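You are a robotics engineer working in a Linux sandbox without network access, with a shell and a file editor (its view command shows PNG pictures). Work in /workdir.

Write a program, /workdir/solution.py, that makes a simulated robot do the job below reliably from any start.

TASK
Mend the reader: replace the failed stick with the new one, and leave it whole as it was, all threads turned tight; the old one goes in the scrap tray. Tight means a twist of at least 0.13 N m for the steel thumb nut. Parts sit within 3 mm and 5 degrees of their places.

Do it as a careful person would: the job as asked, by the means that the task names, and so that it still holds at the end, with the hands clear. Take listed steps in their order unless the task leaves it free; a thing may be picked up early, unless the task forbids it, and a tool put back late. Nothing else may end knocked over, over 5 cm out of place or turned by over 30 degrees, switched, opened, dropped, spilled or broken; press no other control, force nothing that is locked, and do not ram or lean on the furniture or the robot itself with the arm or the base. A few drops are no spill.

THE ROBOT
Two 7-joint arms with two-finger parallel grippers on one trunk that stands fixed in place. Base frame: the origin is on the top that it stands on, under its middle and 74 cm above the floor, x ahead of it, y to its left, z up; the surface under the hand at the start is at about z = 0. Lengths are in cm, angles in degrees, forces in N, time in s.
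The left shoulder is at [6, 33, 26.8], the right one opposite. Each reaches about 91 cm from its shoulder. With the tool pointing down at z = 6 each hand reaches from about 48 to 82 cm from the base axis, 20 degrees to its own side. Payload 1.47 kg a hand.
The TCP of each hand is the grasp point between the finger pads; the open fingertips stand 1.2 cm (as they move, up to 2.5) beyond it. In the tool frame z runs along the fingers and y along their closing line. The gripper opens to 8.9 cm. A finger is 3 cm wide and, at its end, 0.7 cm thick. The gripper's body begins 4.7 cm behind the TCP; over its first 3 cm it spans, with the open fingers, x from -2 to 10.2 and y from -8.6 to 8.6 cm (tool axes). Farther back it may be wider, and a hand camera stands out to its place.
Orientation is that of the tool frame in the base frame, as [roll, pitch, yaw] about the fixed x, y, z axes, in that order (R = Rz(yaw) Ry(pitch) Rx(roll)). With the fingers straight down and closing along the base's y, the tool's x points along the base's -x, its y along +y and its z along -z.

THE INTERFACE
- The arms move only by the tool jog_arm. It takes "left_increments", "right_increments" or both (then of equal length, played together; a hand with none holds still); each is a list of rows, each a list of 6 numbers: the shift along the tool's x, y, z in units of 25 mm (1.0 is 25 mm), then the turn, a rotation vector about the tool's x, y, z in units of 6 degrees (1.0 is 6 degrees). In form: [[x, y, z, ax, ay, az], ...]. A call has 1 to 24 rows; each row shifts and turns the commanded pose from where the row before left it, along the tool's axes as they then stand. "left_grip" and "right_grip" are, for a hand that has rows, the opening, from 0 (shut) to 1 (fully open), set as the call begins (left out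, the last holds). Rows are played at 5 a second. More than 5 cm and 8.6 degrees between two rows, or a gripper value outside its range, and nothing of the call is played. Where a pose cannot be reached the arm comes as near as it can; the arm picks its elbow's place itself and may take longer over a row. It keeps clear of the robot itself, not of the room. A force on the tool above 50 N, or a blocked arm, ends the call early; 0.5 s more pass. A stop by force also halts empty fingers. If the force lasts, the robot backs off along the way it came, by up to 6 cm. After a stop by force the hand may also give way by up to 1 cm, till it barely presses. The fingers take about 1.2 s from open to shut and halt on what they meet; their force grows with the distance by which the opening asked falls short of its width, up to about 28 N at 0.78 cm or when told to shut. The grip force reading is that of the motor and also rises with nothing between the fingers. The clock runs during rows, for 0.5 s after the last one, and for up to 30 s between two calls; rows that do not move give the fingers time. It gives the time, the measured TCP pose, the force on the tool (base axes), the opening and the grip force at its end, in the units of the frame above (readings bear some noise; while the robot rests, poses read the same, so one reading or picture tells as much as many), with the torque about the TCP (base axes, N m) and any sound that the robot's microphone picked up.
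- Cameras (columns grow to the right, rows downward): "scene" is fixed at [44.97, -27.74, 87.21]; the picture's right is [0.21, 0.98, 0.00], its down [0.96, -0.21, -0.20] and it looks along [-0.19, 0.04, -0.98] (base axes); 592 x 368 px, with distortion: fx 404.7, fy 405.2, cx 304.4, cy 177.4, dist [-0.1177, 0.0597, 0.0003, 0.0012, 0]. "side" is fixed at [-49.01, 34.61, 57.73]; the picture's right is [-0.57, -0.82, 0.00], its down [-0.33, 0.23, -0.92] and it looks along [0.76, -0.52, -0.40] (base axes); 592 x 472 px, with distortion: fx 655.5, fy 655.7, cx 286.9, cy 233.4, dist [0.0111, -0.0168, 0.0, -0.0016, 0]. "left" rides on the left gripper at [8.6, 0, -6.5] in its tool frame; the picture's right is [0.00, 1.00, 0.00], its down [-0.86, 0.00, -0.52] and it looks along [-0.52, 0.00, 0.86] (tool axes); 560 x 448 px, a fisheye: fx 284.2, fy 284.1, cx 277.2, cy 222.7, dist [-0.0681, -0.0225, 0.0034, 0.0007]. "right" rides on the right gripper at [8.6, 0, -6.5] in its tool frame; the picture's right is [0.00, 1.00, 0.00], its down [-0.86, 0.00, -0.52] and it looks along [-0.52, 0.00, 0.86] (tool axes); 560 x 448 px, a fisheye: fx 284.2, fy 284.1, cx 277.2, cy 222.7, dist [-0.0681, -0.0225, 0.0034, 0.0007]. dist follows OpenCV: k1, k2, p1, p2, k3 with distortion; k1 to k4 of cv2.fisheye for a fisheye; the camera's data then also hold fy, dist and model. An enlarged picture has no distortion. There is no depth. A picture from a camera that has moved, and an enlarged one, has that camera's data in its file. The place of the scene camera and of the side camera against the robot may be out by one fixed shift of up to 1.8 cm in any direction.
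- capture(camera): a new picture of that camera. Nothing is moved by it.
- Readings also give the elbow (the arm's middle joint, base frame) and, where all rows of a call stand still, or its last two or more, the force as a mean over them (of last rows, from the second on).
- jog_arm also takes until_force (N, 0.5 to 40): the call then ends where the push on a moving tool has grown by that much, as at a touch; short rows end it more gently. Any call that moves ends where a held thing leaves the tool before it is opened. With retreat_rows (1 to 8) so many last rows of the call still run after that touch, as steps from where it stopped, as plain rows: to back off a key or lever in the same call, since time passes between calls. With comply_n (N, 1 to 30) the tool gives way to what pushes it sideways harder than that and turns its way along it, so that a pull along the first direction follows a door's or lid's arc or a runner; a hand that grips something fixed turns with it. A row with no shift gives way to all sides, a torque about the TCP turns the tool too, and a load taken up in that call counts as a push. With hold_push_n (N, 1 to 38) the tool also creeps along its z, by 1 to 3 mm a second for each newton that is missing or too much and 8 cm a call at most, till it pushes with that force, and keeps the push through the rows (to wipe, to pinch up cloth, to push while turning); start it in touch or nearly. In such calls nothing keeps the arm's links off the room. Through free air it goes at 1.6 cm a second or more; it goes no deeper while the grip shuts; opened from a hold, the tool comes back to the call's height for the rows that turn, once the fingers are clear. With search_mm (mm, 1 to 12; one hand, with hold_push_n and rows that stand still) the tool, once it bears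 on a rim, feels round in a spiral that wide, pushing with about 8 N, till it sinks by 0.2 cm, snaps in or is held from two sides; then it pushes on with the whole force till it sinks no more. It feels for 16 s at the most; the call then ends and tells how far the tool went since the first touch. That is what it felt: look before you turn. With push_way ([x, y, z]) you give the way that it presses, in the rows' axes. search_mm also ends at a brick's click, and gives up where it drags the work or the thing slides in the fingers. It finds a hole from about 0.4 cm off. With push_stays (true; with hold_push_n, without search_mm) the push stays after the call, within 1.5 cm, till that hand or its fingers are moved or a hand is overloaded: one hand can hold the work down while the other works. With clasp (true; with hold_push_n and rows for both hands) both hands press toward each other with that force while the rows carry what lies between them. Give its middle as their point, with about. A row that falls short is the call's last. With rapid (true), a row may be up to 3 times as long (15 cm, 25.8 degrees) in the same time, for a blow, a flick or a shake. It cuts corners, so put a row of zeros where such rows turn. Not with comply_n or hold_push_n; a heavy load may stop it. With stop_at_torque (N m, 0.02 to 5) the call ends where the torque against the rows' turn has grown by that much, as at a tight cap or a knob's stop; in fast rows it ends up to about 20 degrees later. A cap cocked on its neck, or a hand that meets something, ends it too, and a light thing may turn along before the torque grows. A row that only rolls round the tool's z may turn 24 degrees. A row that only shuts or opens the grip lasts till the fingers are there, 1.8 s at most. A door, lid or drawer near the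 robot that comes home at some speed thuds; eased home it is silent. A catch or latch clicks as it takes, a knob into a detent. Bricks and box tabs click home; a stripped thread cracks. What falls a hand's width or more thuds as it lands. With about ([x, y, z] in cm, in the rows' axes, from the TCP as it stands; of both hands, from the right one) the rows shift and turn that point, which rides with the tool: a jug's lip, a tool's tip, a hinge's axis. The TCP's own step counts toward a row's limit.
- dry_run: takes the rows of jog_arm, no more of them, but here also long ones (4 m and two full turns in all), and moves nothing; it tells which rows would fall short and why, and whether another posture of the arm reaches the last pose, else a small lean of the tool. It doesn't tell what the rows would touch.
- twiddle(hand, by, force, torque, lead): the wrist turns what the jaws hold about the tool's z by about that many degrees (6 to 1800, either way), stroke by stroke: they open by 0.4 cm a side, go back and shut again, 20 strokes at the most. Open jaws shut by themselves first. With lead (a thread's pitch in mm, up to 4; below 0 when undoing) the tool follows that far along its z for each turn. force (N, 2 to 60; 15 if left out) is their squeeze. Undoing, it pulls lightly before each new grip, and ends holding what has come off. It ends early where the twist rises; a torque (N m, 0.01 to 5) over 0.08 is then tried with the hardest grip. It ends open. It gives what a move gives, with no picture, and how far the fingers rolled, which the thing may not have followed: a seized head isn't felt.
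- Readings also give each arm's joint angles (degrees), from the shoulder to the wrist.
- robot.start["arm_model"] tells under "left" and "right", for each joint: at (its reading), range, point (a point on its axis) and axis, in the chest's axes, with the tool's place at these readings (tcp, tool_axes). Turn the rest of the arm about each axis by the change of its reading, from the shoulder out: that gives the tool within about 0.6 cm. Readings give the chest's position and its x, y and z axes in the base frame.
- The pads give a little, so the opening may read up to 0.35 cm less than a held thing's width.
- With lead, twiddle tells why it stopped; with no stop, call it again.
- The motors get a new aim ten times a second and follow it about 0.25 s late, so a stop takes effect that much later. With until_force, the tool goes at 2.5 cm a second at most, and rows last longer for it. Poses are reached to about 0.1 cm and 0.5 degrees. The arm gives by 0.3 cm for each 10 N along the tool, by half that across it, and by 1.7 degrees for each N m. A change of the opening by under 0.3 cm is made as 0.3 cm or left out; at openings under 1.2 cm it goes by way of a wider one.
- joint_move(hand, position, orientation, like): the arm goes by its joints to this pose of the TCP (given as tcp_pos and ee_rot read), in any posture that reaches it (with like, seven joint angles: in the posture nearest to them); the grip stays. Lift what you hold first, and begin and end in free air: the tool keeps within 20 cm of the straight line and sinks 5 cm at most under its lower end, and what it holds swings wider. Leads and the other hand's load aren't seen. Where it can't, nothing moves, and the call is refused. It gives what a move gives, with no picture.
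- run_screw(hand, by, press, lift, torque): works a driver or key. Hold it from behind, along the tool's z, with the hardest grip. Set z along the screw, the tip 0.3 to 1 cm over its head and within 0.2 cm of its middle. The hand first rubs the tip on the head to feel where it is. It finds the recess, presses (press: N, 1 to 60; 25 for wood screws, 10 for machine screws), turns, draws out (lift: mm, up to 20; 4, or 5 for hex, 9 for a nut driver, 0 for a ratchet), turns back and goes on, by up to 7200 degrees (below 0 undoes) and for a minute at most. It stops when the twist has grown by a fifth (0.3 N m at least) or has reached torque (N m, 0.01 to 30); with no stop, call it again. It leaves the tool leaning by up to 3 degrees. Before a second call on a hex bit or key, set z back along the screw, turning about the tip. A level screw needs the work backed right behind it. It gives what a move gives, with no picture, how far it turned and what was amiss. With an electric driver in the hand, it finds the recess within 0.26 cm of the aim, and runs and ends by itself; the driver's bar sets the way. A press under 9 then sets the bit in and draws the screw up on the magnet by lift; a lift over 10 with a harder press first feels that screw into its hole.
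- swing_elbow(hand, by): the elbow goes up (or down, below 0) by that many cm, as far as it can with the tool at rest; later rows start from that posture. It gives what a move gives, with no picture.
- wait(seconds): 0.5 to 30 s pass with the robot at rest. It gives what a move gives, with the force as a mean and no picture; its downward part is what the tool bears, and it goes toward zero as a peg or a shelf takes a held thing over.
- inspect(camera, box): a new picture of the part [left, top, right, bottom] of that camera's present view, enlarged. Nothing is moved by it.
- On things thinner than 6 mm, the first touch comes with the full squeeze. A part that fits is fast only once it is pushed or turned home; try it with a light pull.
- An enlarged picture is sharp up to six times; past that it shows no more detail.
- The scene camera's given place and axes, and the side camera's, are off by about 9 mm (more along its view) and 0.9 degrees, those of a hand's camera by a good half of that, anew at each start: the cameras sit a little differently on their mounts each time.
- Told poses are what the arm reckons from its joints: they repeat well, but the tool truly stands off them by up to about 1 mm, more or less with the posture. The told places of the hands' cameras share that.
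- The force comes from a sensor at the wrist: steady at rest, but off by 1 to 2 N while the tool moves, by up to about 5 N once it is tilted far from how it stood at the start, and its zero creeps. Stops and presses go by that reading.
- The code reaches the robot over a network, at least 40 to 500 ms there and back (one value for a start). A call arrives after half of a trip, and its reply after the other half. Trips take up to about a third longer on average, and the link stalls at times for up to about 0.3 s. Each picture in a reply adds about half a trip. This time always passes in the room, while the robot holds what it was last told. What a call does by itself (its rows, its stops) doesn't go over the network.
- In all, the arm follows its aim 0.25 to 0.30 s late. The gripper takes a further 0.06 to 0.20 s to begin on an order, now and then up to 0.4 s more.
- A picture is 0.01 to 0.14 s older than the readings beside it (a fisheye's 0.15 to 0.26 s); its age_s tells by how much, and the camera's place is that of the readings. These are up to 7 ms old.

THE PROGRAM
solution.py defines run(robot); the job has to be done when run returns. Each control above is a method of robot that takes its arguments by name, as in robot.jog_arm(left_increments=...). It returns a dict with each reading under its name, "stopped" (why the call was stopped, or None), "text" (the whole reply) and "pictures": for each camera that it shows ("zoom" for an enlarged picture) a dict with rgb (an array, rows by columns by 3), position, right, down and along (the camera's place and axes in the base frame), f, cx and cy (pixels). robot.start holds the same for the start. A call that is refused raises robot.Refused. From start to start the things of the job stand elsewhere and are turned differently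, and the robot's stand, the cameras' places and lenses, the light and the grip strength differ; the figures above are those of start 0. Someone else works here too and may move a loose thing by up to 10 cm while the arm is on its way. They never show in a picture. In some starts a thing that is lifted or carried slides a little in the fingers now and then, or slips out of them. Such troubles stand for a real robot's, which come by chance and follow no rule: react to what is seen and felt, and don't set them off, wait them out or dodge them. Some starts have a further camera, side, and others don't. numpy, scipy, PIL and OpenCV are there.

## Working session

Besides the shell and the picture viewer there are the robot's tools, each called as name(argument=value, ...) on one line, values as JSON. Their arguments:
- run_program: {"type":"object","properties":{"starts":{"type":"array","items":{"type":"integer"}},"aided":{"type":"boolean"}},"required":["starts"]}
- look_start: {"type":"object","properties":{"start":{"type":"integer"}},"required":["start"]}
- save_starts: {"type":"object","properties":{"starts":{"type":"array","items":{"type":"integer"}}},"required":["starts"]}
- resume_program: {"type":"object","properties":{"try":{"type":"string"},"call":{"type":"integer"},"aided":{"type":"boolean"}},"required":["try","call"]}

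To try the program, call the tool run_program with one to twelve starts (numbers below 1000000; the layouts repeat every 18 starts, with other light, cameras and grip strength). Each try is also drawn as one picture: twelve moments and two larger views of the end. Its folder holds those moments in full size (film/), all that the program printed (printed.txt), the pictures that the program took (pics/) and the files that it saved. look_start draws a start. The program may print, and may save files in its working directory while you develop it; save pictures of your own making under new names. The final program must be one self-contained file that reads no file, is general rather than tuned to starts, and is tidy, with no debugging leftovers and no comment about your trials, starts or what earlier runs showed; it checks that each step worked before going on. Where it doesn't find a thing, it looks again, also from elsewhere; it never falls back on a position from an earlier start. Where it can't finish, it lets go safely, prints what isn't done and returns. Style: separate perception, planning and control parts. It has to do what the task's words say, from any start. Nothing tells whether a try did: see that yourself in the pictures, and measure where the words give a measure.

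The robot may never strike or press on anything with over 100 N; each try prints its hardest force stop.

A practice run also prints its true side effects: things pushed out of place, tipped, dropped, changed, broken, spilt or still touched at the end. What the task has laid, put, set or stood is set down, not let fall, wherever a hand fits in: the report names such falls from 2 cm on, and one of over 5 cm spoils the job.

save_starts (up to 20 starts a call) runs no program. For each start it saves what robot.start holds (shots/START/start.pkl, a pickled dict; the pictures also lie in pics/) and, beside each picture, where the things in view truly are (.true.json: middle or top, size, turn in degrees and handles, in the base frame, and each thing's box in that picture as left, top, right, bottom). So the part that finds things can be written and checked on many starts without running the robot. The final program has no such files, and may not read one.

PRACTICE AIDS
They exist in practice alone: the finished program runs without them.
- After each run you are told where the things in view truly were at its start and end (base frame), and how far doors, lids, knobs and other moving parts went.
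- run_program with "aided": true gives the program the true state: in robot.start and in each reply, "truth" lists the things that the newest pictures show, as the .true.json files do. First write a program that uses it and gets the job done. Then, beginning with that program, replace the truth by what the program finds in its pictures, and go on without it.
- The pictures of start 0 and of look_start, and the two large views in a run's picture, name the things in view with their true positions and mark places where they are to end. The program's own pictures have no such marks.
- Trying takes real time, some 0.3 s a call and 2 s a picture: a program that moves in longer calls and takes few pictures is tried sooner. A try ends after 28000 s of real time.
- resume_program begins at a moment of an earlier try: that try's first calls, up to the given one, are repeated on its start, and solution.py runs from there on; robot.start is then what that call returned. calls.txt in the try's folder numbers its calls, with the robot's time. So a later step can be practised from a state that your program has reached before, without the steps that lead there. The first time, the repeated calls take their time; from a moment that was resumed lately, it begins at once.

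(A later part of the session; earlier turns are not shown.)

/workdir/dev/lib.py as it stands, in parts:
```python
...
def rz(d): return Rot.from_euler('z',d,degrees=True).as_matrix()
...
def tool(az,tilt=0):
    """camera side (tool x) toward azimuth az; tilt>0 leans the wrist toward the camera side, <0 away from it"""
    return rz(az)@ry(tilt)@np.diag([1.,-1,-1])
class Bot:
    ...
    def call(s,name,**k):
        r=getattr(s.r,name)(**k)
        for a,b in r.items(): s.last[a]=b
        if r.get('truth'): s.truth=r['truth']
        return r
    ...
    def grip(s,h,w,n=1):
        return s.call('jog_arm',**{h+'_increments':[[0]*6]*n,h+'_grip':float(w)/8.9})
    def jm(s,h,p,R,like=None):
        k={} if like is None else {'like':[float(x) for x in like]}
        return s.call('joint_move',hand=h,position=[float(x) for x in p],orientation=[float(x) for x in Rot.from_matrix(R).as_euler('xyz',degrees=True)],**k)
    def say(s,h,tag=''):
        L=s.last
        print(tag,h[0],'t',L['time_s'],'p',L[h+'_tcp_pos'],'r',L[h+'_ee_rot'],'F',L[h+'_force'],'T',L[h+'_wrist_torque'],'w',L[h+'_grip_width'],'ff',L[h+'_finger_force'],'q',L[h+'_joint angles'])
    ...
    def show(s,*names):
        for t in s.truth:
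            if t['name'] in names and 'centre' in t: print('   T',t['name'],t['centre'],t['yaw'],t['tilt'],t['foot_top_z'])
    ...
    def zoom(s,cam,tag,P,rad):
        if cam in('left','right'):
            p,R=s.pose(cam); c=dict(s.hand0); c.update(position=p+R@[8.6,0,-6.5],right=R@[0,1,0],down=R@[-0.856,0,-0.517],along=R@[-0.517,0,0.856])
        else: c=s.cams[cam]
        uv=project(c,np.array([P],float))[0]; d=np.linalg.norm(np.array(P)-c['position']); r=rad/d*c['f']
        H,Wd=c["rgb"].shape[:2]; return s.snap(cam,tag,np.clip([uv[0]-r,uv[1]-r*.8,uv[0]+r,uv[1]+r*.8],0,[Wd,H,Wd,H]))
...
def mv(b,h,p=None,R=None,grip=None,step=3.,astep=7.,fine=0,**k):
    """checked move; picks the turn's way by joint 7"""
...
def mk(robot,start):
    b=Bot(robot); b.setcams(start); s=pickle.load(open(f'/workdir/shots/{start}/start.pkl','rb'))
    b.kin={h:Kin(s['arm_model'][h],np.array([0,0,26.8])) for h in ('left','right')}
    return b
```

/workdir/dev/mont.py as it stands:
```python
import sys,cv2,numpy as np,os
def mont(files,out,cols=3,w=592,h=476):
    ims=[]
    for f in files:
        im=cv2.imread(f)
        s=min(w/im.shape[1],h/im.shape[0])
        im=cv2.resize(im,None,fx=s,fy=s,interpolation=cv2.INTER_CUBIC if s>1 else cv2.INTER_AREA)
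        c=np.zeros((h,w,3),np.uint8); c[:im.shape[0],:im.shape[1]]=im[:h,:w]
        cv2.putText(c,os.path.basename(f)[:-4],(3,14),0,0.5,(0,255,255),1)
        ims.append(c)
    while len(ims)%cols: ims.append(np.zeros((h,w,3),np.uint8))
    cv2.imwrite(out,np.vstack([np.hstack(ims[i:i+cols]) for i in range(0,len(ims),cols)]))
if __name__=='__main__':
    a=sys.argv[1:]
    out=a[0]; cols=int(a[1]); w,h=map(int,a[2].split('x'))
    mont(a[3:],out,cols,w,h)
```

View /workdir/dev/m.png

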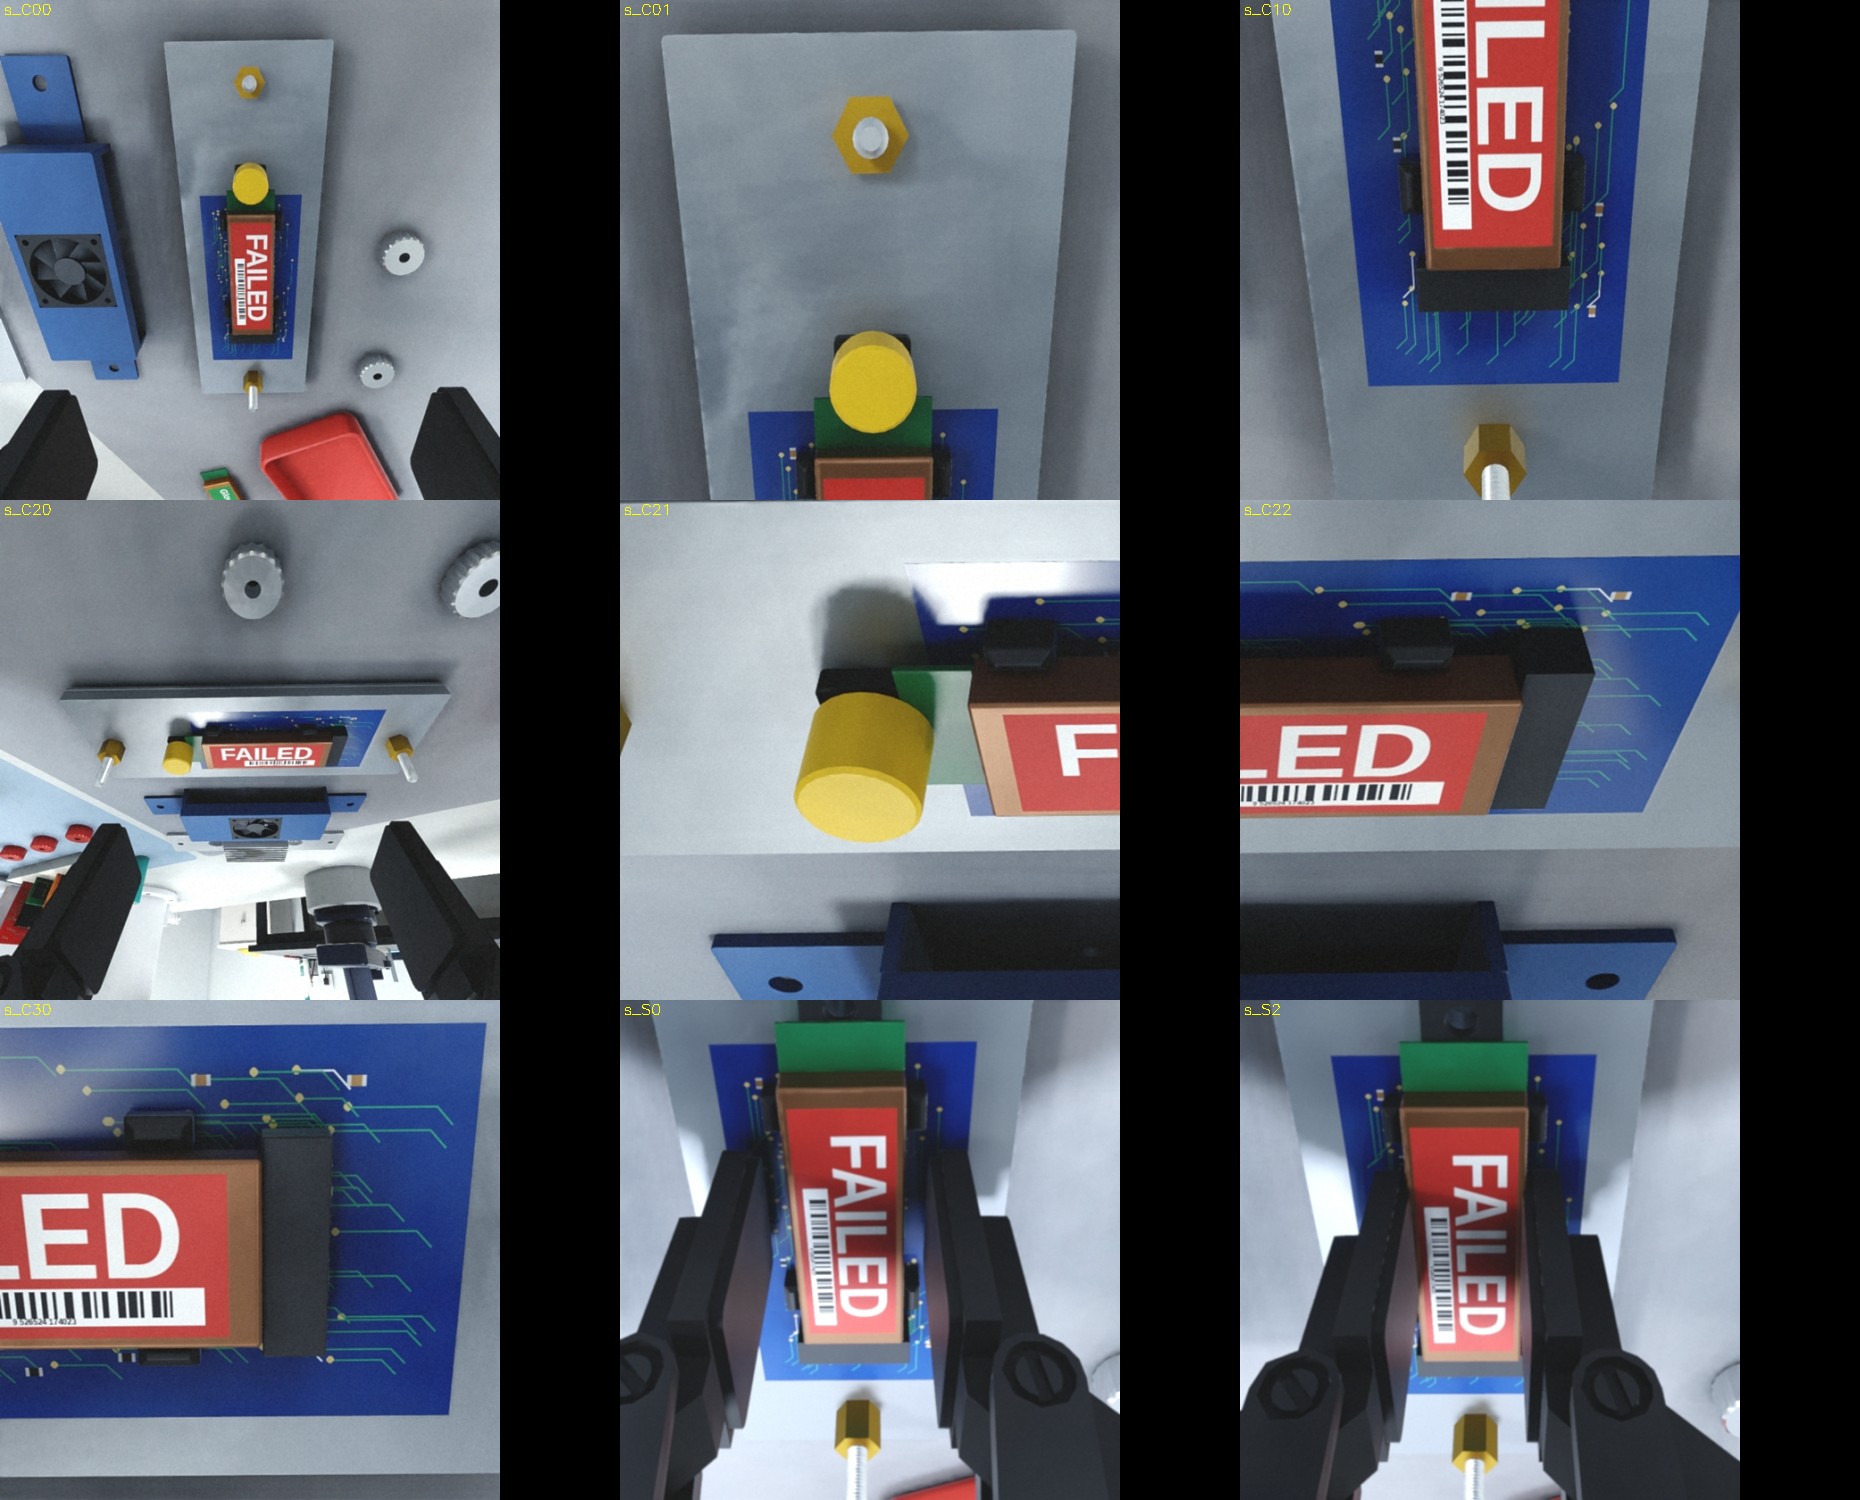

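```bash
cd /workdir/runs; cat 017_start1/solution.py; cat 017_start1/printed.txt | cut -c1-230; sed -n '335,370p' 017_start1/calls.txt | cut -c1-150; grep -h joint_move */calls.txt | head -5; grep -h -B1 -A1 joint_move 004*/calls.txt | cut -c1-100 | head -12
```

```text
import sys; sys.path.insert(0,'/workdir/dev')
from lib import *
import time
def run(robot):
    b=mk(robot,1); t0=time.time()
    c=np.array([33.0,-3.1,0]); yaw=-117; W=lambda x,y,z: c+rz(yaw)@[x,y,z]
    h='right'; R=tool(yaw,20); tip=lambda P,R: P-R[:,2]*2.42
    mv(b,h,W(6,0,16),tool(yaw+180),grip=0); mv(b,h,W(6,0,16),tool(yaw+90)); mv(b,h,W(6,0,16),tool(yaw+10))
    mv(b,h,tip(W(1.5,0,6),R),R)
    r=mv(b,h,tip(W(1.5,0,3.4),R),R); r=mv(b,h,tip(W(1.5,0,2),R),R,step=.3,until_force=3); b.extra(r)
    r=b.call('jog_arm',right_increments=Z*8,hold_push_n=25,push_way=[float(x) for x in R.T@[0,0,-1]],push_stays=True); b.say(h); b.extra(r)
    h='left'; R=tool(yaw+180,15)
    mv(b,h,W(-14,0,16),R,grip=2.6)
    mv(b,h,tip(W(-4.3,0,5),R),R); 
    r=mv(b,h,tip(W(-4.3,0,2.1),R),R,step=.8,until_force=5); b.say(h); b.extra(r)
    b.zoom('side','P0',W(0,0,10),16)
    b.grip(h,0,2); b.say(h)
    d=R.T@[0,0,.04]
    for i in range(14):
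        r=b.call('jog_arm',left_increments=[list(d)+[0,0,0]]+Z*2); print(r['left_force'],r['left_tcp_pos'],r['right_force'],r['right_tcp_pos'],r.get('heard'))
    b.zoom('side','P2',W(-4,0,2),6); b.zoom(h,'P3',W(-4,0,3),2.5); b.show('reader base','retaining plug','failed stick')
  STOP right stopped in row 4 (right hand): the force on the tool changed by as much as was asked; the 
   >> right joints allow a turn about the tool's z of: [60.0, -290.0] | stopped in row 4 (right hand): the force on the tool changed by as much as was asked; the commanded pose now lies on the row's line, as far along as the tool 
 r t 585.5 p [32.04, -5.01, 4.94] r [-179.7, 20.3, -116.9] F [-4.9, -1.5, 24.6] T [-0.14, 0.23, -0.02] w 0.0 ff 21.9 q [51.2, 1.1, 4.1, 157.3, 59.5, 2.7, 113.2]
   >> right joints allow a turn about the tool's z of: [70.0, -280.0] | heard: pop
 l t 597.4 p [35.19, 1.3, 4.38] r [180.0, 15.1, 63.3] F [-0.6, 0.1, 0.5] T [0.01, -0.09, 0.02] w 2.6 ff 0.0 q [-2.0, 15.1, 44.0, 140.8, 10.0, 24.9, 95.0]
   >> left joints allow a turn about the tool's z of: [320.0, -90.0]
 l t 599.9 p [35.17, 1.29, 4.42] r [180.0, 15.0, 63.3] F [-1.4, 0.2, 0.4] T [0.04, -0.11, 0.01] w 1.47 ff 27.8 q [-2.0, 15.0, 44.1, 140.8, 10.0, 24.9, 95.0]
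[-3.4, -0.1, -1.7] [35.18, 1.29, 4.42] [-5.3, -2.6, 24.5] [32.05, -5.01, 4.94] None
[-3.3, -0.6, -4.9] [35.18, 1.29, 4.42] [-5.3, -2.5, 25.2] [32.06, -5.01, 4.94] None
[0.3, -0.9, -9.9] [35.17, 1.29, 4.42] [-5.2, -2.1, 24.8] [32.06, -5.01, 4.94] None
[-2.5, 2.3, 0.0] [35.24, 1.28, 4.92] [-4.3, -3.6, 28.4] [32.05, -5.02, 4.94] pop
[-1.3, 0.7, -0.3] [35.24, 1.28, 4.93] [-2.9, -1.5, 22.9] [32.06, -5.01, 4.94] None
[-0.9, 0.1, 0.5] [35.25, 1.27, 5.08] [-2.9, -1.7, 22.3] [32.06, -5.01, 4.94] None
[-0.6, 0.0, 0.3] [35.26, 1.26, 5.16] [-4.0, -2.5, 26.6] [32.06, -5.01, 4.94] None
[-0.8, 0.2, 0.0] [35.25, 1.27, 5.26] [-2.8, -1.5, 22.2] [32.06, -5.01, 4.94] None
[-0.9, 0.1, 0.2] [35.24, 1.27, 5.36] [-3.6, -2.2, 26.2] [32.06, -5.01, 4.94] None
[-0.8, 0.3, 0.2] [35.26, 1.28, 5.49] [-3.0, -2.0, 22.9] [32.06, -5.01, 4.94] None
[-0.9, 0.3, 0.1] [35.23, 1.26, 5.6] [-2.7, -1.5, 22.1] [32.06, -5.01, 4.94] None
[-0.7, 0.1, 0.3] [35.24, 1.26, 5.69] [-4.5, -3.2, 27.8] [32.06, -5.01, 4.94] None
[-0.7, 0.2, 0.4] [35.24, 1.26, 5.78] [-3.5, -2.8, 23.6] [32.06, -5.01, 4.94] None
[-0.8, 0.2, 0.2] [35.23, 1.25, 5.87] [-3.2, -1.7, 26.0] [32.06, -5.01, 4.94] None
   T reader base [33.0, -3.1, 2.0] -117.0 0 [0.0, 3.9]
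   T retaining plug [34.9, 0.6, 3.3] -117.0 1 [2.2, 4.3]
   T failed stick [33.0, -3.3, 1.8] -27.0 90 [1.4, 2.2]
335 565.1 s inspect
336 565.7 s inspect
337 567.5 s jog_arm
338 567.8 s inspect
339 571.5 s jog_arm
340 575.1 s jog_arm
341 578.4 s jog_arm
342 580.1 s jog_arm
343 581.2 s jog_arm
344 583.0 s jog_arm
345 585.5 s jog_arm
346 591.2 s jog_arm
347 592.7 s jog_arm
348 595.4 s jog_arm
349 597.4 s jog_arm
350 597.8 s inspect
351 599.9 s jog_arm
352 601.4 s jog_arm
353 603.0 s jog_arm
354 604.5 s jog_arm
355 605.9 s jog_arm
356 607.4 s jog_arm
357 609.2 s jog_arm
358 610.7 s jog_arm
359 612.2 s jog_arm
360 613.7 s jog_arm
361 615.2 s jog_arm
362 616.9 s jog_arm
363 618.6 s jog_arm
364 620.1 s jog_arm
365 621.7 s jog_arm
366 622.1 s inspect
367 622.7 s inspect
```

```bash
cd /workdir; cat > solution.py <<'EOF'
import sys; sys.path.insert(0,'/workdir/dev')
from lib import *
def run(robot):
    b=mk(robot,1); h='left'
    c=np.array([33.0,-3.1,0]); yaw=-117; W=lambda x,y,z: c+rz(yaw)@[x,y,z]
    R=tool(yaw+180)
    def step(dx,dz,n):
        for i in range(n):
            r=b.call('jog_arm',left_increments=[[-dx/2.5,0,-dz/2.5,0,0,0]]+Z*2); print(np.round(rz(-yaw)@r['left_force'],1),np.round(rz(-yaw)@(r['left_tcp_pos']-c),2),r['left_wrist_torque'],r.get('heard'))
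    b.say(h)
    print('press'); step(0,-.15,4); b.zoom(h,'S0',W(-3,0,2),2.5)
    print('fwd'); step(.08,0,9); b.zoom(h,'S1',W(-3,0,2),2.5); b.show('reader base','failed stick')
    print('back'); step(-.08,0,9); b.zoom(h,'S2',W(-3,0,2),2.5); b.show('reader base','failed stick')
    print('up'); step(0,.15,4)
    b.grip(h,3.2,2); mv(b,h,W(0.7,0,4.05),R,fine=1); b.grip(h,0,2); b.say(h)
    print('press'); step(0,-.2,2)
    print('back'); step(-.1,0,11); b.zoom(h,'S3',W(-3,0,2),2.5); b.show('reader base','failed stick')
EOF
```

```text
(no output)
```

resume_program(try="019_start1", call=417, aided=true)

```text
start 1: the program ran to its end; ended at 763 s after 47 calls; force stops 0; side effects: nvme old is still touched; picture: runs/020_start1/film.png
truly, at the start (base frame, cm): reader base middle [32.9, -3.1, 2.0], turned -117.0 degrees; heat sink middle [32.9, -3.1, 3.1], turned -117.0 degrees; fan hood middle [32.9, -3.1, 3.8], turned -117.0 degrees; new stick middle [20.9, -22.6, 0.4], turned -9.0 degrees; steel thumb nut middle [36.5, 4.0, 3.5], turned -117.0 degrees; steel thumb nut middle [29.2, -10.2, 3.5], turned -117.0 degrees; scrap tray top [30.0, -23.3, 0.4], turned -90.0 degrees; side panel middle [38.5, 26.7, 5.8], turned -90.0 degrees; side panel middle [42.1, 26.7, 5.8], turned -90.0 degrees; red thumb nut middle [28.5, 18.2, 0.6], turned -90.0 degrees; side panel holder middle [40.0, 26.7, 0.8], turned -90.0 degrees; red thumb nut middle [28.5, 23.7, 0.6], turned -90.0 degrees; backup cell middle [19.5, 19.2, 2.5], turned -90.0 degrees; scrap tray middle [30.0, -23.3, 1.1], turned -90.0 degrees; case fan middle [20.5, 25.7, 2.9], turned -90.0 degrees; red thumb nut middle [28.5, 29.2, 0.6], turned -90.0 degrees
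truly, at the end (base frame, cm): reader base middle [33.2, -2.7, 2.0], turned -117.0 degrees; heat sink middle [17.8, 4.5, 0.9], turned -117.0 degrees; fan hood middle [25.0, 0.9, 1.2], turned -117.0 degrees; new stick middle [20.9, -22.6, 0.4], turned -9.0 degrees; retaining plug middle [40.2, -6.7, 1.3], turned -116.0 degrees; steel thumb nut middle [40.2, -6.7, 0.6], turned -96.0 degrees; steel thumb nut middle [36.3, -14.0, 0.6], turned -97.0 degrees; failed stick middle [33.4, -2.5, 1.8], turned -27.0 degrees; scrap tray top [30.0, -23.3, 0.4], turned -90.0 degrees; scrap tray middle [30.0, -23.3, 1.1], turned -90.0 degrees; red thumb nut middle [28.5, 18.2, 0.6], turned -90.0 degrees; backup cell middle [19.5, 19.2, 2.5], turned -90.0 degrees; red thumb nut middle [28.5, 23.7, 0.6], turned -90.0 degrees; reader leaflet middle [61.6, -15.6, 13.3], turned -91.0 degrees; side panel middle [38.5, 26.7, 5.8], turned -90.0 degrees; side panel holder middle [40.0, 26.7, 0.8], turned -90.0 degrees
.02 0.02 3.97] [-0.04, 0.03, 0.1] None
[-0.6 -6.7 12.6] [0.02 0.02 3.97] [0.24, -0.23, 0.14] None
[-2.8 -7.  14. ] [0.03 0.03 3.96] [0.28, -0.16, -0.09] None
[-2.8 -6.4 13. ] [0.05 0.03 3.95] [0.26, -0.16, -0.01] None
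[-4.7 -7.  13.6] [0.04 0.03 3.95] [0.3, -0.17, 0.14] None
[-5.2 -5.2 12.8] [0.06 0.03 3.94] [0.19, -0.09, 0.07] None
[-6.4 -6.4 13.7] [0.13 0.05 3.93] [0.41, -0.21, 0.13] None
[-7.5 -7.2 14.7] [0.18 0.06 3.92] [-0.07, 0.1, -0.1] None
   T reader base [32.9, -3.2, 2.0] -117.0 0 [0.0, 3.9]
   T failed stick [33.0, -3.1, 1.8] -27.0 90 [1.4, 2.2]
back
[-5.8 -6.  13. ] [0.25 0.03 3.92] [0.32, -0.14, 0.13] None
[-3.8 -5.8 12.7] [0.28 0.03 3.91] [-0.08, 0.09, 0.1] None
[-1.5 -5.7 11.8] [0.29 0.03 3.9 ] [-0.13, 0.1, 0.0] None
[ 1.  -4.2  9.8] [0.29 0.02 3.9 ] [0.23, -0.1, 0.05] None
[ 0.6 -3.8  9.6] [0.29 0.02 3.9 ] [0.21, -0.05, 0.13] None
[ 3.  -4.4  9.3] [0.29 0.02 3.9 ] [0.18, -0.08, 0.09] None
[ 4.3 -3.2  8.5] [0.26 0.02 3.9 ] [0.15, -0.02, 0.08] None
[ 4.5 -3.2  8.3] [0.24 0.02 3.9 ] [0.13, -0.03, 0.08] None
[ 4.6 -5.6 11. ] [0.21 0.03 3.9 ] [0.19, -0.03, 0.11] None
   T reader base [32.9, -3.2, 2.0] -117.0 0 [0.0, 3.9]
   T failed stick [33.0, -3.1, 1.8] -27.0 90 [1.4, 2.2]
up
[ 3.6 -3.2  6.8] [0.03 0.03 3.89] [0.1, -0.05, 0.06] None
[ 4.4 -1.9  4.6] [0.02 0.03 3.89] [0.08, -0.03, 0.06] None
[ 4.3 -0.6  0.5] [-0.03  0.03  3.92] [-0.09, -0.05, 0.02] None
[ 3.4 -0.6  0.3] [-0.12  0.01  3.99] [-0.15, -0.1, 0.0] None
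 l t 742.2 p [32.67, -3.74, 4.1] r [179.9, 0.0, 62.9] F [-0.6, 0.5, 0.5] T [-0.09, -0.08, -0.02] w 2.2 ff 27.5 q [20.3, 18.8, 33.0, 131.6, -18.6, 33.8, 130.5]
press
[-1.1 -2.5  5.3] [0.73 0.02 4.09] [-0.11, -0.04, -0.03] None
[-2.9 -5.3 11. ] [0.74 0.03 4.09] [-0.14, 0.06, -0.06] None
back
[-1.2 -3.8  9.7] [0.74 0.03 4.09] [-0.14, 0.12, 0.02] None
[ 0.9 -3.5  8.5] [0.73 0.02 4.09] [-0.21, 0.16, 0.11] None
[ 1.9 -2.3  7. ] [0.66 0.03 4.07] [-0.18, 0.1, 0.09] None
[ 3.  -2.5  7.6] [0.66 0.03 4.07] [-0.32, 0.13, 0.08] None
[ 5.4 -3.8  8.3] [0.66 0.03 4.07] [0.08, -0.09, 0.19] None
[ 7.2 -2.2  7.1] [0.65 0.02 4.07] [-0.04, -0.01, 0.1] None
[ 8.8 -2.3  6.9] [0.6  0.03 4.07] [0.02, 0.0, 0.11] None
[ 8.9 -2.4  7. ] [0.56 0.04 4.06] [0.01, -0.02, 0.11] None
[ 8.3 -2.7  7.3] [0.42 0.04 4.06] [-0.01, -0.05, 0.12] None
[ 8.7 -2.3  7. ] [0.36 0.05 4.06] [-0.01, 0.01, 0.08] None
[ 8.5 -2.5  7.4] [0.24 0.06 4.07] [-0.01, -0.04, 0.12] None
   T reader base [33.2, -2.7, 2.0] -117.0 0 [0.0, 3.9]
   T failed stick [33.4, -2.5, 1.8] -27.0 90 [1.4, 2.2]
```

```bash
cd /workdir/runs; head -12 020_start1/printed.txt | cut -c1-200; python3 ../dev/mont.py ../dev/m.png 4 460x460 020_start1/s_S?.png
```

```text
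 l t 695.4 p [33.0, -3.12, 4.08] r [179.9, 0.1, 62.6] F [-2.7, -3.3, 0.4] T [-0.16, -0.1, 0.02] w 2.2 ff 28.1 q [20.8, 17.9, 31.6, 132.5, -17.0, 33.1, 128.2]
press
[ 4.7 -1.2  2.2] [0.01 0.   3.99] [-0.05, -0.09, 0.04] None
[ 4.7 -1.9  4.1] [0.02 0.01 3.99] [0.04, -0.06, 0.05] None
[ 3.6 -4.4  9.1] [0.02 0.01 3.98] [0.11, -0.08, 0.1] None
[ 2.9 -5.9 11.9] [0.02 0.01 3.98] [0.2, -0.14, 0.2] None
fwd
[ 0.9 -6.7 12.3] [0.02 0.02 3.97] [-0.15, 0.09, 0.08] None
[ 0.7 -4.8 11.4] [0.02 0.02 3.97] [-0.04, 0.03, 0.1] None
[-0.6 -6.7 12.6] [0.02 0.02 3.97] [0.24, -0.23, 0.14] None
[-2.8 -7.  14. ] [0.03 0.03 3.96] [0.28, -0.16, -0.09] None
[-2.8 -6.4 13. ] [0.05 0.03 3.95] [0.26, -0.16, -0.01] None
```

View /workdir/dev/m.png

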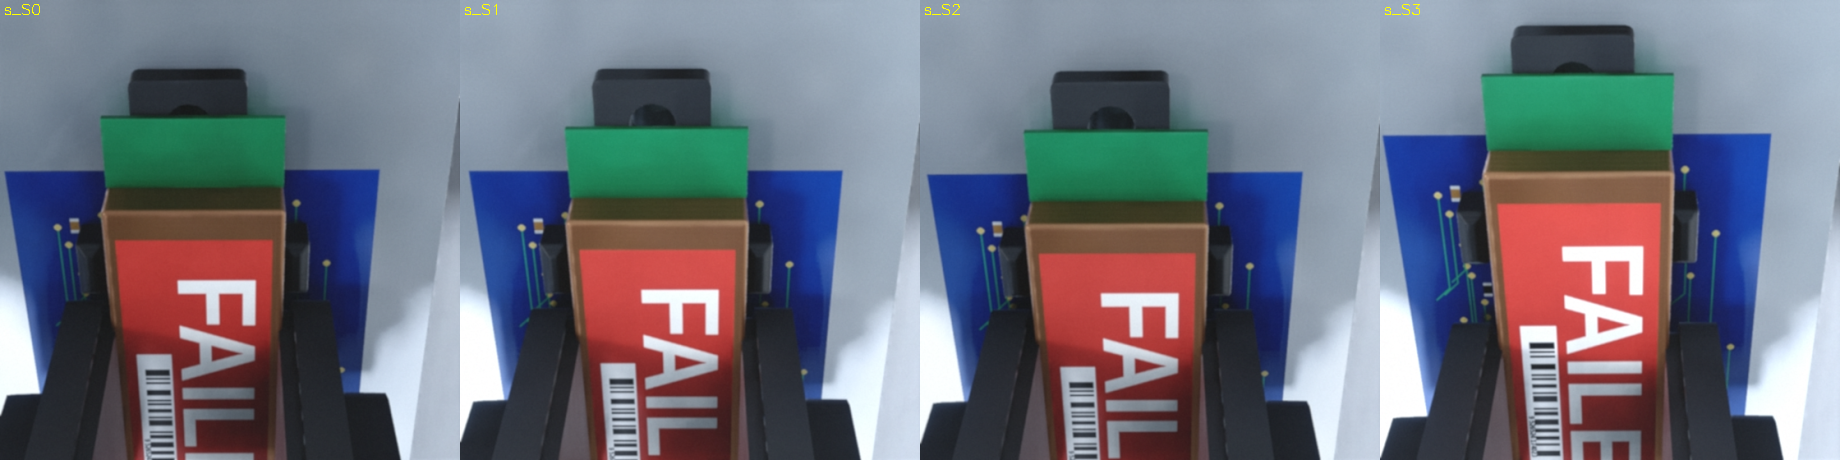

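```bash
cd /workdir; cat > solution.py <<'EOF'
import sys; sys.path.insert(0,'/workdir/dev')
from lib import *
def run(robot):
    b=mk(robot,1); h='left'
    c=np.array([32.93,-3.2,0]); yaw=-117; W=lambda x,y,z: c+rz(yaw)@[x,y,z]
    R=tool(yaw+180)
    def step(dx,dz,n):
        for i in range(n):
            r=b.call('jog_arm',left_increments=[[-dx/2.5,0,-dz/2.5,0,0,0]]+Z*2); print(np.round(rz(-yaw)@r['left_force'],1),np.round(rz(-yaw)@(r['left_tcp_pos']-c),2),r['left_wrist_torque'],np.round(rz(-yaw)@r['right_force'],1),r.get('heard'))
    b.grip(h,3.2,2); mv(b,h,W(0.2,0,4.05),R,fine=2); b.grip(h,0,2); b.say(h)
    b.zoom(h,'S0',W(3.5,0,2),2.5)
    print('up'); step(0,.1,8); b.zoom(h,'S1',W(3.5,0,2),2.5); b.zoom(h,'S2',W(0,0,2),5); b.show('reader base','failed stick')
    if b.last['left_force'][2]>-1.5:
        mv(b,h,W(0.2,0,7),R,step=.5,until_force=4); b.zoom(h,'S3',W(3.5,0,2),2.5); b.zoom(h,'S4',W(-3,0,2),3); b.show('reader base','failed stick')
        mv(b,h,W(0.2,6,9),R); b.zoom(h,'S5',W(0,0,1.5),6);  b.zoom(h,'S6',W(3.5,0,1.5),2);  b.zoom(h,'S7',W(-3.5,0,1.5),2)
        mv(b,h,W(-4,4,7),R); b.zoom(h,'S8',W(4,0,1.5),2); b.zoom('scene','S9',W(-4,4,5),6)
EOF
```

```text
(no output)
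```

resume_program(try="019_start1", call=417, aided=true)

```text
start 1: the program ran to its end; ended at 725 s after 26 calls; force stops 0; side effects: nvme old is still touched; picture: runs/021_start1/film.png
truly, at the start (base frame, cm): reader base middle [32.9, -3.1, 2.0], turned -117.0 degrees; heat sink middle [32.9, -3.1, 3.1], turned -117.0 degrees; fan hood middle [32.9, -3.1, 3.8], turned -117.0 degrees; new stick middle [20.9, -22.6, 0.4], turned -9.0 degrees; steel thumb nut middle [36.5, 4.0, 3.5], turned -117.0 degrees; steel thumb nut middle [29.2, -10.2, 3.5], turned -117.0 degrees; scrap tray top [30.0, -23.3, 0.4], turned -90.0 degrees; side panel middle [38.5, 26.7, 5.8], turned -90.0 degrees; side panel middle [42.1, 26.7, 5.8], turned -90.0 degrees; red thumb nut middle [28.5, 18.2, 0.6], turned -90.0 degrees; side panel holder middle [40.0, 26.7, 0.8], turned -90.0 degrees; red thumb nut middle [28.5, 23.7, 0.6], turned -90.0 degrees; backup cell middle [19.5, 19.2, 2.5], turned -90.0 degrees; scrap tray middle [30.0, -23.3, 1.1], turned -90.0 degrees; case fan middle [20.5, 25.7, 2.9], turned -90.0 degrees; red thumb nut middle [28.5, 29.2, 0.6], turned -90.0 degrees
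truly, at the end (base frame, cm): reader base middle [32.9, -3.2, 2.0], turned -117.0 degrees; heat sink middle [17.8, 4.5, 0.9], turned -117.0 degrees; fan hood middle [25.0, 0.9, 1.2], turned -117.0 degrees; new stick middle [20.9, -22.6, 0.4], turned -9.0 degrees; retaining plug middle [40.2, -6.7, 1.3], turned -116.0 degrees; steel thumb nut middle [40.2, -6.7, 0.6], turned -96.0 degrees; steel thumb nut middle [36.3, -14.0, 0.6], turned -97.0 degrees; failed stick middle [38.5, -1.0, 4.7], turned -27.0 degrees; scrap tray top [30.0, -23.3, 0.4], turned -90.0 degrees; scrap tray middle [30.0, -23.3, 1.1], turned -90.0 degrees; red thumb nut middle [28.5, 18.2, 0.6], turned -90.0 degrees; reader leaflet middle [61.6, -15.6, 13.3], turned -91.0 degrees; red thumb nut middle [28.5, 23.7, 0.6], turned -90.0 degrees; side panel middle [38.5, 26.7, 5.8], turned -90.0 degrees; backup cell middle [19.5, 19.2, 2.5], turned -90.0 degrees; side panel middle [42.1, 26.7, 5.8], turned -90.0 degrees
 l t 702.4 p [32.81, -3.4, 4.07] r [179.9, 0.2, 63.2] F [-1.0, 0.2, 0.2] T [-0.02, -0.13, -0.03] w 2.2 ff 28.0 q [21.4, 18.1, 31.5, 132.2, -17.1, 33.1, 129.2]
up
[ 0.5 -1.1  0.4] [ 0.24 -0.01  4.15] [-0.02, -0.16, -0.01] [ 0.2  0.  -0.1] None
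[ 0.1 -0.8  0. ] [ 0.22 -0.01  4.35] [-0.04, -0.12, -0.01] [ 0.2  0.  -0.1] None
[-0.1 -0.9 -0.2] [ 0.25 -0.02  4.41] [-0.06, -0.09, -0.01] [0.1 0.2 0. ] None
[-0.  -1.   0.1] [ 0.27 -0.02  4.52] [-0.07, -0.13, -0.01] [ 0.2  0.1 -0.2] None
[ 0.4 -0.9  0.4] [0.22 0.   4.59] [0.0, -0.14, -0.01] [ 0.2  0.1 -0.1] None
[ 0.2 -0.9  0. ] [ 0.23 -0.01  4.68] [-0.03, -0.13, -0.01] [ 0.1 -0.   0. ] None
[ 0.3 -0.8  0. ] [ 0.23 -0.02  4.77] [-0.01, -0.13, -0.02] [ 0.  -0.1  0. ] None
[ 0.2 -0.8  0.1] [ 0.24 -0.01  4.87] [-0.03, -0.13, -0.02] [ 0.1 -0.  -0.1] None
   T reader base [32.9, -3.2, 2.0] -117.0 0 [0.0, 3.9]
   T failed stick [33.0, -3.0, 2.6] -27.0 90 [2.2, 3.0]
   T reader base [32.9, -3.2, 2.0] -117.0 0 [0.0, 3.9]
   T failed stick [33.1, -2.9, 4.8] -27.0 90 [4.4, 5.2]
```

```bash
cd /workdir/runs; python3 ../dev/mont.py ../dev/m.png 4 470x470 021_start1/s_S?.png
```

```text
(no output)
```

View /workdir/dev/m.png

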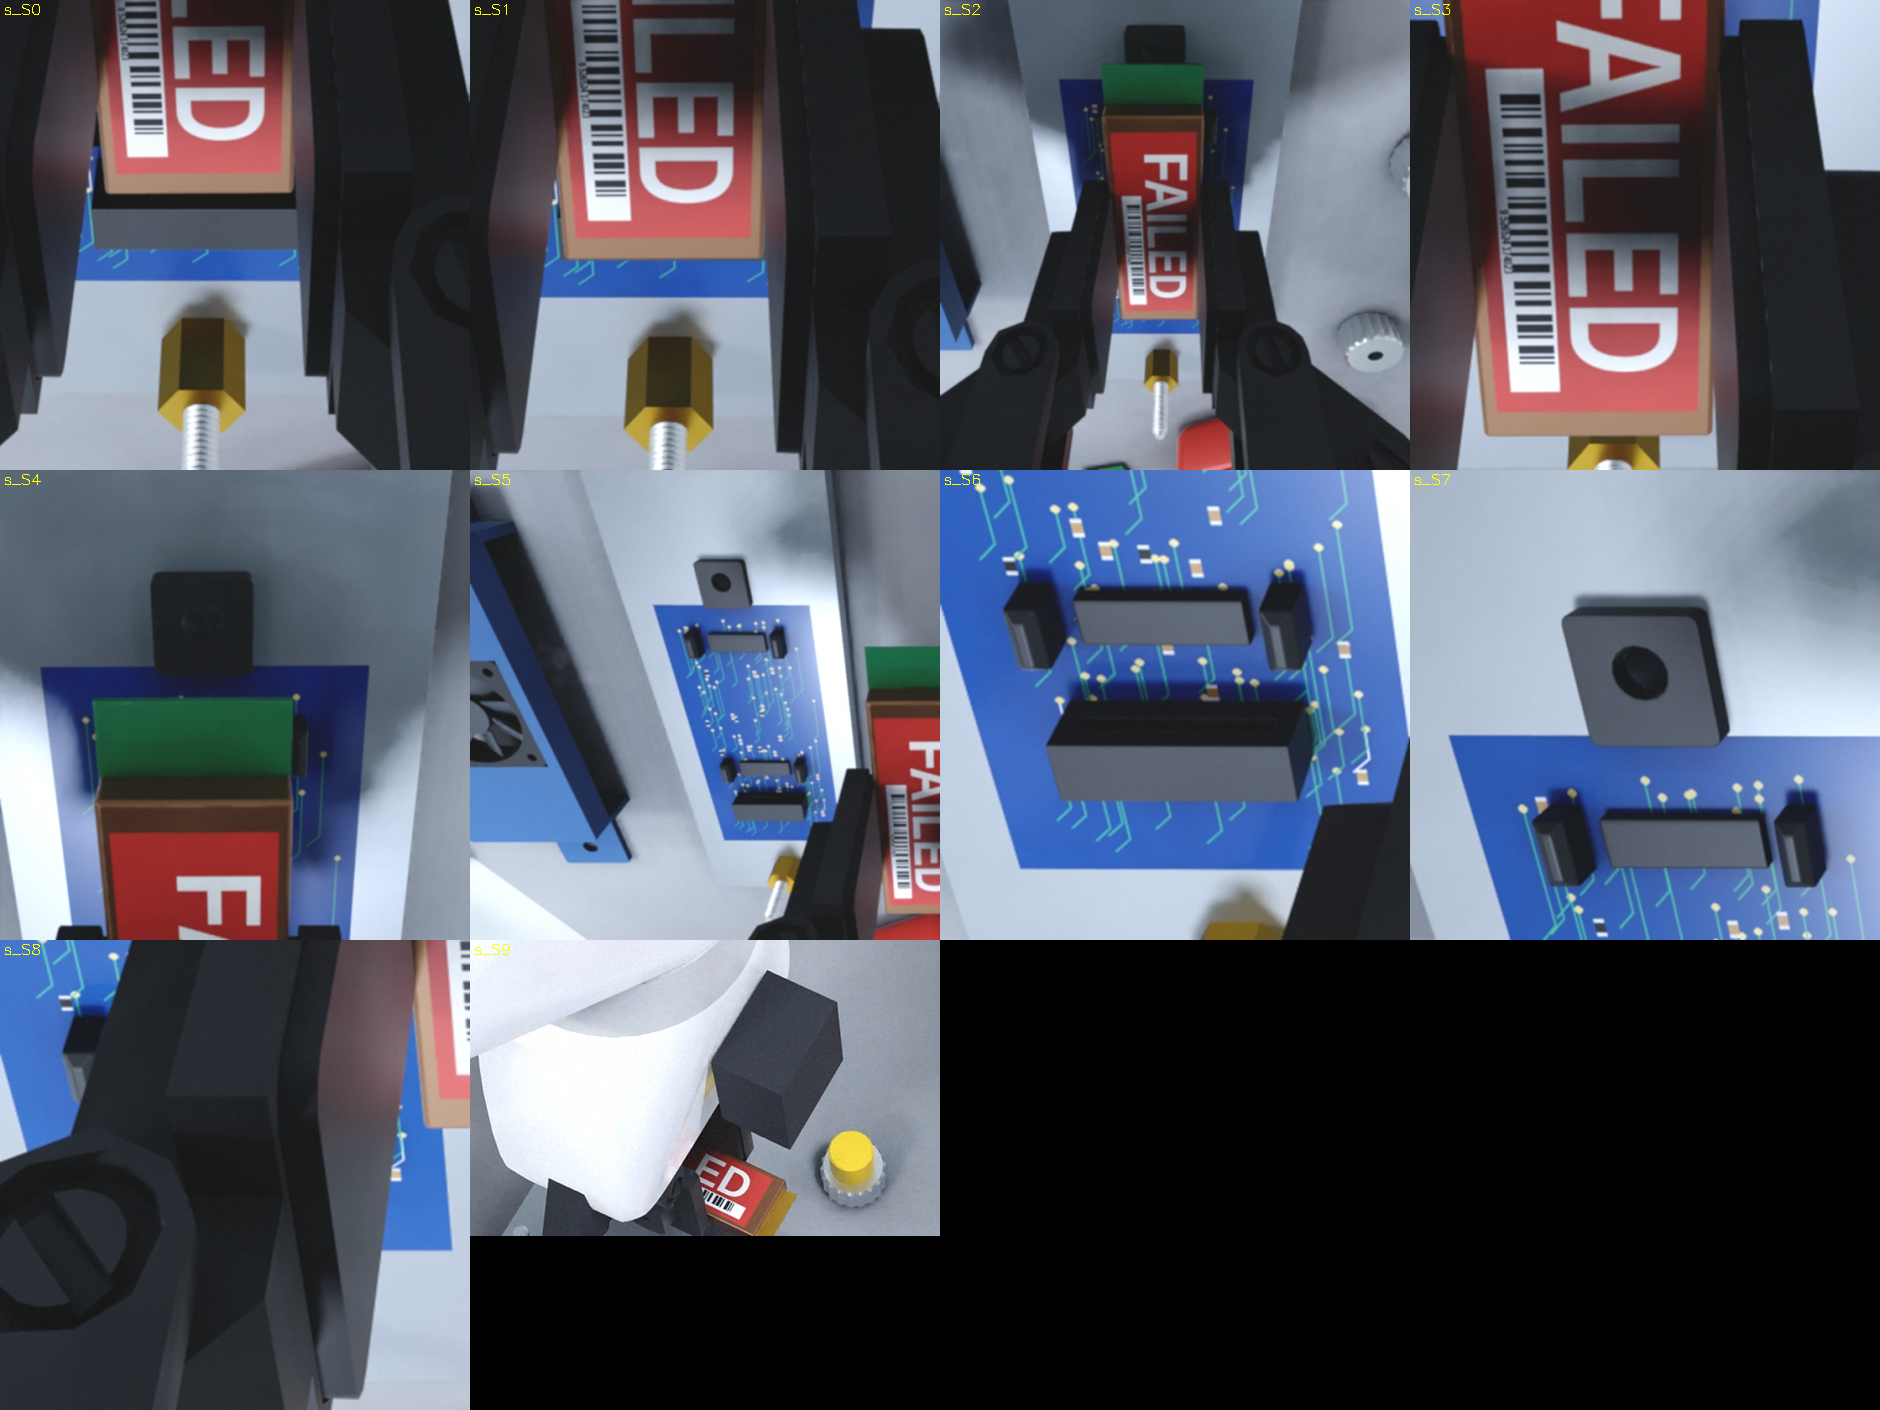

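```bash
cd /workdir
cat > solution.py <<'EOF'
import sys; sys.path.insert(0,'/workdir/dev')
from lib import *
def run(robot):
    b=mk(robot,1); h='left'
    c=np.array([32.93,-3.2,0]); yaw=-117; W=lambda x,y,z: c+rz(yaw)@[x,y,z]
    R=tool(yaw+180)
    def step(dx,dz,n):
        for i in range(n):
            r=b.call('jog_arm',left_increments=[[-dx/2.5,0,-dz/2.5,0,0,0]]+Z*2); print(np.round(rz(-yaw)@r['left_force'],1),np.round(rz(-yaw)@(r['left_tcp_pos']-c),2),np.round(rz(-yaw)@r['right_force'],1),r.get('heard'))
    mv(b,h,W(0.2,0,7),R); mv(b,h,W(0.2,0,5),R,fine=1); r=mv(b,h,W(0.2,0,3.8),R,step=.2,until_force=2); print(np.round(rz(-yaw)@(r['left_tcp_pos']-c),2))
    step(0,.05,1)
    g='right'; Rh=tool(yaw,28); tip=lambda P,R: P-R[:,2]*2.48
    b.grip(g,2.6,1); t=b.last['time_s']
    r=b.jm(g,tip(W(14,0,10),Rh),Rh); b.say(g); print('jm took',r['time_s']-t)
    mv(b,g,tip(W(7.2,0,4),Rh),Rh,step=1.5); r=mv(b,g,tip(W(7.2,0,1),Rh),Rh,step=.3,until_force=3); print('touch',np.round(rz(-yaw)@(r['right_tcp_pos']+Rh[:,2]*2.48-c),2))
    d=(np.array([0,0,-1.])+Rh[:,2]*(-Rh[2,2]))*.015*7
    for i in range(3):
        r=b.call('jog_arm',right_increments=[list(Rh.T@d/2.5)+[0,0,0]]+Z*2); print('H',np.round(rz(-yaw)@r['right_force'],1),np.round(rz(-yaw)@(r['right_tcp_pos']+Rh[:,2]*2.48-c),2))
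    b.zoom('side','V0',W(0,0,10),16)
    print('fwd'); step(.08,0,12); b.zoom(h,'S1',W(-3,0,2),2.5); b.show('reader base','failed stick')
    print('back'); step(-.08,0,14); b.zoom(h,'S2',W(-3,0,2),2.5); b.show('reader base','failed stick')
EOF
tail -1 runs/021_start1/calls.txt
```

```text
443 724.6 s inspect
```

resume_program(try="021_start1", call=443, aided=true)

```text
start 1: the program ran to its end; ended at 789 s after 41 calls; force stops 1, the hardest at 62 N; side effects: nvme base is still touched; nvme old is still touched; picture: runs/022_start1/film.png
truly, at the start (base frame, cm): reader base middle [32.9, -3.1, 2.0], turned -117.0 degrees; heat sink middle [32.9, -3.1, 3.1], turned -117.0 degrees; fan hood middle [32.9, -3.1, 3.8], turned -117.0 degrees; new stick middle [20.9, -22.6, 0.4], turned -9.0 degrees; steel thumb nut middle [36.5, 4.0, 3.5], turned -117.0 degrees; steel thumb nut middle [29.2, -10.2, 3.5], turned -117.0 degrees; scrap tray top [30.0, -23.3, 0.4], turned -90.0 degrees; side panel middle [38.5, 26.7, 5.8], turned -90.0 degrees; side panel middle [42.1, 26.7, 5.8], turned -90.0 degrees; red thumb nut middle [28.5, 18.2, 0.6], turned -90.0 degrees; side panel holder middle [40.0, 26.7, 0.8], turned -90.0 degrees; red thumb nut middle [28.5, 23.7, 0.6], turned -90.0 degrees; backup cell middle [19.5, 19.2, 2.5], turned -90.0 degrees; scrap tray middle [30.0, -23.3, 1.1], turned -90.0 degrees; case fan middle [20.5, 25.7, 2.9], turned -90.0 degrees; red thumb nut middle [28.5, 29.2, 0.6], turned -90.0 degrees
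truly, at the end (base frame, cm): reader base middle [32.8, -3.5, 2.0], turned -117.0 degrees; heat sink middle [17.8, 4.5, 0.9], turned -117.0 degrees; fan hood middle [25.0, 0.9, 1.2], turned -117.0 degrees; new stick middle [20.9, -22.6, 0.4], turned -9.0 degrees; retaining plug middle [40.2, -6.7, 1.3], turned -116.0 degrees; steel thumb nut middle [40.2, -6.7, 0.6], turned -96.0 degrees; steel thumb nut middle [36.3, -14.0, 0.6], turned -97.0 degrees; failed stick middle [33.1, -2.7, 2.0], turned -27.0 degrees; scrap tray top [30.0, -23.3, 0.4], turned -90.0 degrees; scrap tray middle [30.0, -23.3, 1.1], turned -90.0 degrees; red thumb nut middle [28.5, 18.2, 0.6], turned -90.0 degrees; backup cell middle [19.5, 19.2, 2.5], turned -90.0 degrees; red thumb nut middle [28.5, 23.7, 0.6], turned -90.0 degrees; side panel middle [38.5, 26.7, 5.8], turned -90.0 degrees; reader leaflet middle [61.6, -15.6, 13.3], turned -91.0 degrees; side panel holder middle [40.0, 26.7, 0.8], turned -90.0 degrees
  STOP left stopped in row 6 (left hand): the force on the tool changed by as much as was asked; the c
[0.16 0.   4.19]
[ 0.3 -0.8  0.3] [ 0.15 -0.03  4.26] [ 0.  -0.1 -0.2] None
 r t 738.0 p [26.0, -16.74, 12.18] r [179.8, 27.8, -116.9] F [0.2, -0.3, -0.2] T [0.06, 0.03, 0.02] w 2.6 ff 0.0 q [72.2, -32.7, -38.2, 159.0, 163.7, -23.4, -15.3]
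jm took 4.2999999999999545
  STOP right stopped in row 9 (right hand): the force on the tool changed by as much as was asked; the 
touch [7.22 0.04 1.87]
H [ 3.3 -1.4  9.8] [7.17 0.05 1.88]
H [ 5.2 -1.7 14.8] [7.17 0.06 1.88]
H [-0.   0.4  0. ] [7.1  0.07 1.91]
fwd
[ 0.1 -1.6  0.4] [0.25 0.05 4.24] [0.2 0.2 0.4] None
[-0.2 -0.5  0.3] [ 0.3  -0.05  4.23] [-0.1  0.   0.4] None
[ 0.  -0.7  0.4] [ 0.38 -0.01  4.22] [0.2 0.1 0.4] None
[-0.3 -0.7  0.3] [0.46 0.03 4.33] [-0.   0.1  0.3] None
[-2.7 -0.5  0.9] [0.47 0.03 4.33] [0.1 0.2 0.4] None
[-2.6 -0.2  0.8] [0.47 0.03 4.32] [0.2 0.2 0.4] None
[-4.5 -1.4  1.6] [0.47 0.04 4.31] [0.2 0.2 0.3] None
[-5.5 -0.8  1.7] [0.53 0.04 4.29] [0.3 0.  0.5] None
[-5.3 -0.9  1.8] [0.62 0.04 4.27] [0.3 0.1 0.3] None
[-5.6 -0.7  2. ] [0.68 0.05 4.26] [0.4 0.2 0.4] None
[-5.5 -1.   2. ] [0.73 0.06 4.25] [0.2 0.2 0.3] None
[-5.8 -1.   2. ] [0.8  0.06 4.23] [0.6 0.2 0.3] None
   T reader base [32.8, -3.5, 2.0] -117.0 0 [0.0, 3.9]
   T failed stick [32.9, -3.5, 2.0] -27.0 90 [1.5, 2.4]
back
[-5.6 -0.8  2. ] [0.8  0.05 4.22] [0.3 0.1 0.4] None
[-2.6 -0.2 -0.1] [0.8  0.03 4.25] [ 0.4 -0.   0.4] None
[-2.5 -0.2  0.1] [0.8  0.02 4.26] [0.3 0.  0.5] None
[-0.7 -0.5  0.3] [0.8  0.02 4.25] [0.4 0.1 0.5] None
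[-0.2 -0.3  0.4] [0.79 0.02 4.25] [ 0.2 -0.1  0.3] None
[ 0.2 -0.7  0.6] [ 0.7  -0.03  4.23] [0.5 0.1 0.3] None
[-0.  -1.   0.4] [ 0.57 -0.    4.25] [0.3 0.  0.4] None
[ 0.2 -0.9  0.3] [ 0.47 -0.05  4.21] [0.3 0.  0.4] None
[ 0.2 -0.9  0.2] [0.42 0.05 4.3 ] [0.3 0.  0.3] None
[ 0.1 -0.8  0.3] [ 0.31 -0.02  4.28] [0.3 0.3 0.3] None
[ 0.3 -0.3  0.2] [ 0.23 -0.03  4.28] [0.3 0.  0.4] None
[ 0.1 -0.7  0.3] [0.16 0.04 4.25] [ 0.4 -0.   0.4] None
[ 0.2 -0.7  0.3] [0.11 0.   4.28] [0.4 0.2 0.3] None
[ 0.1 -0.4  0.5] [ 0.01 -0.02  4.25] [0.4 0.2 0.4] None
   T reader base [32.8, -3.5, 2.0] -117.0 0 [0.0, 3.9]
   T failed stick [33.1, -2.7, 2.0] -27.0 90 [1.6, 2.4]
```

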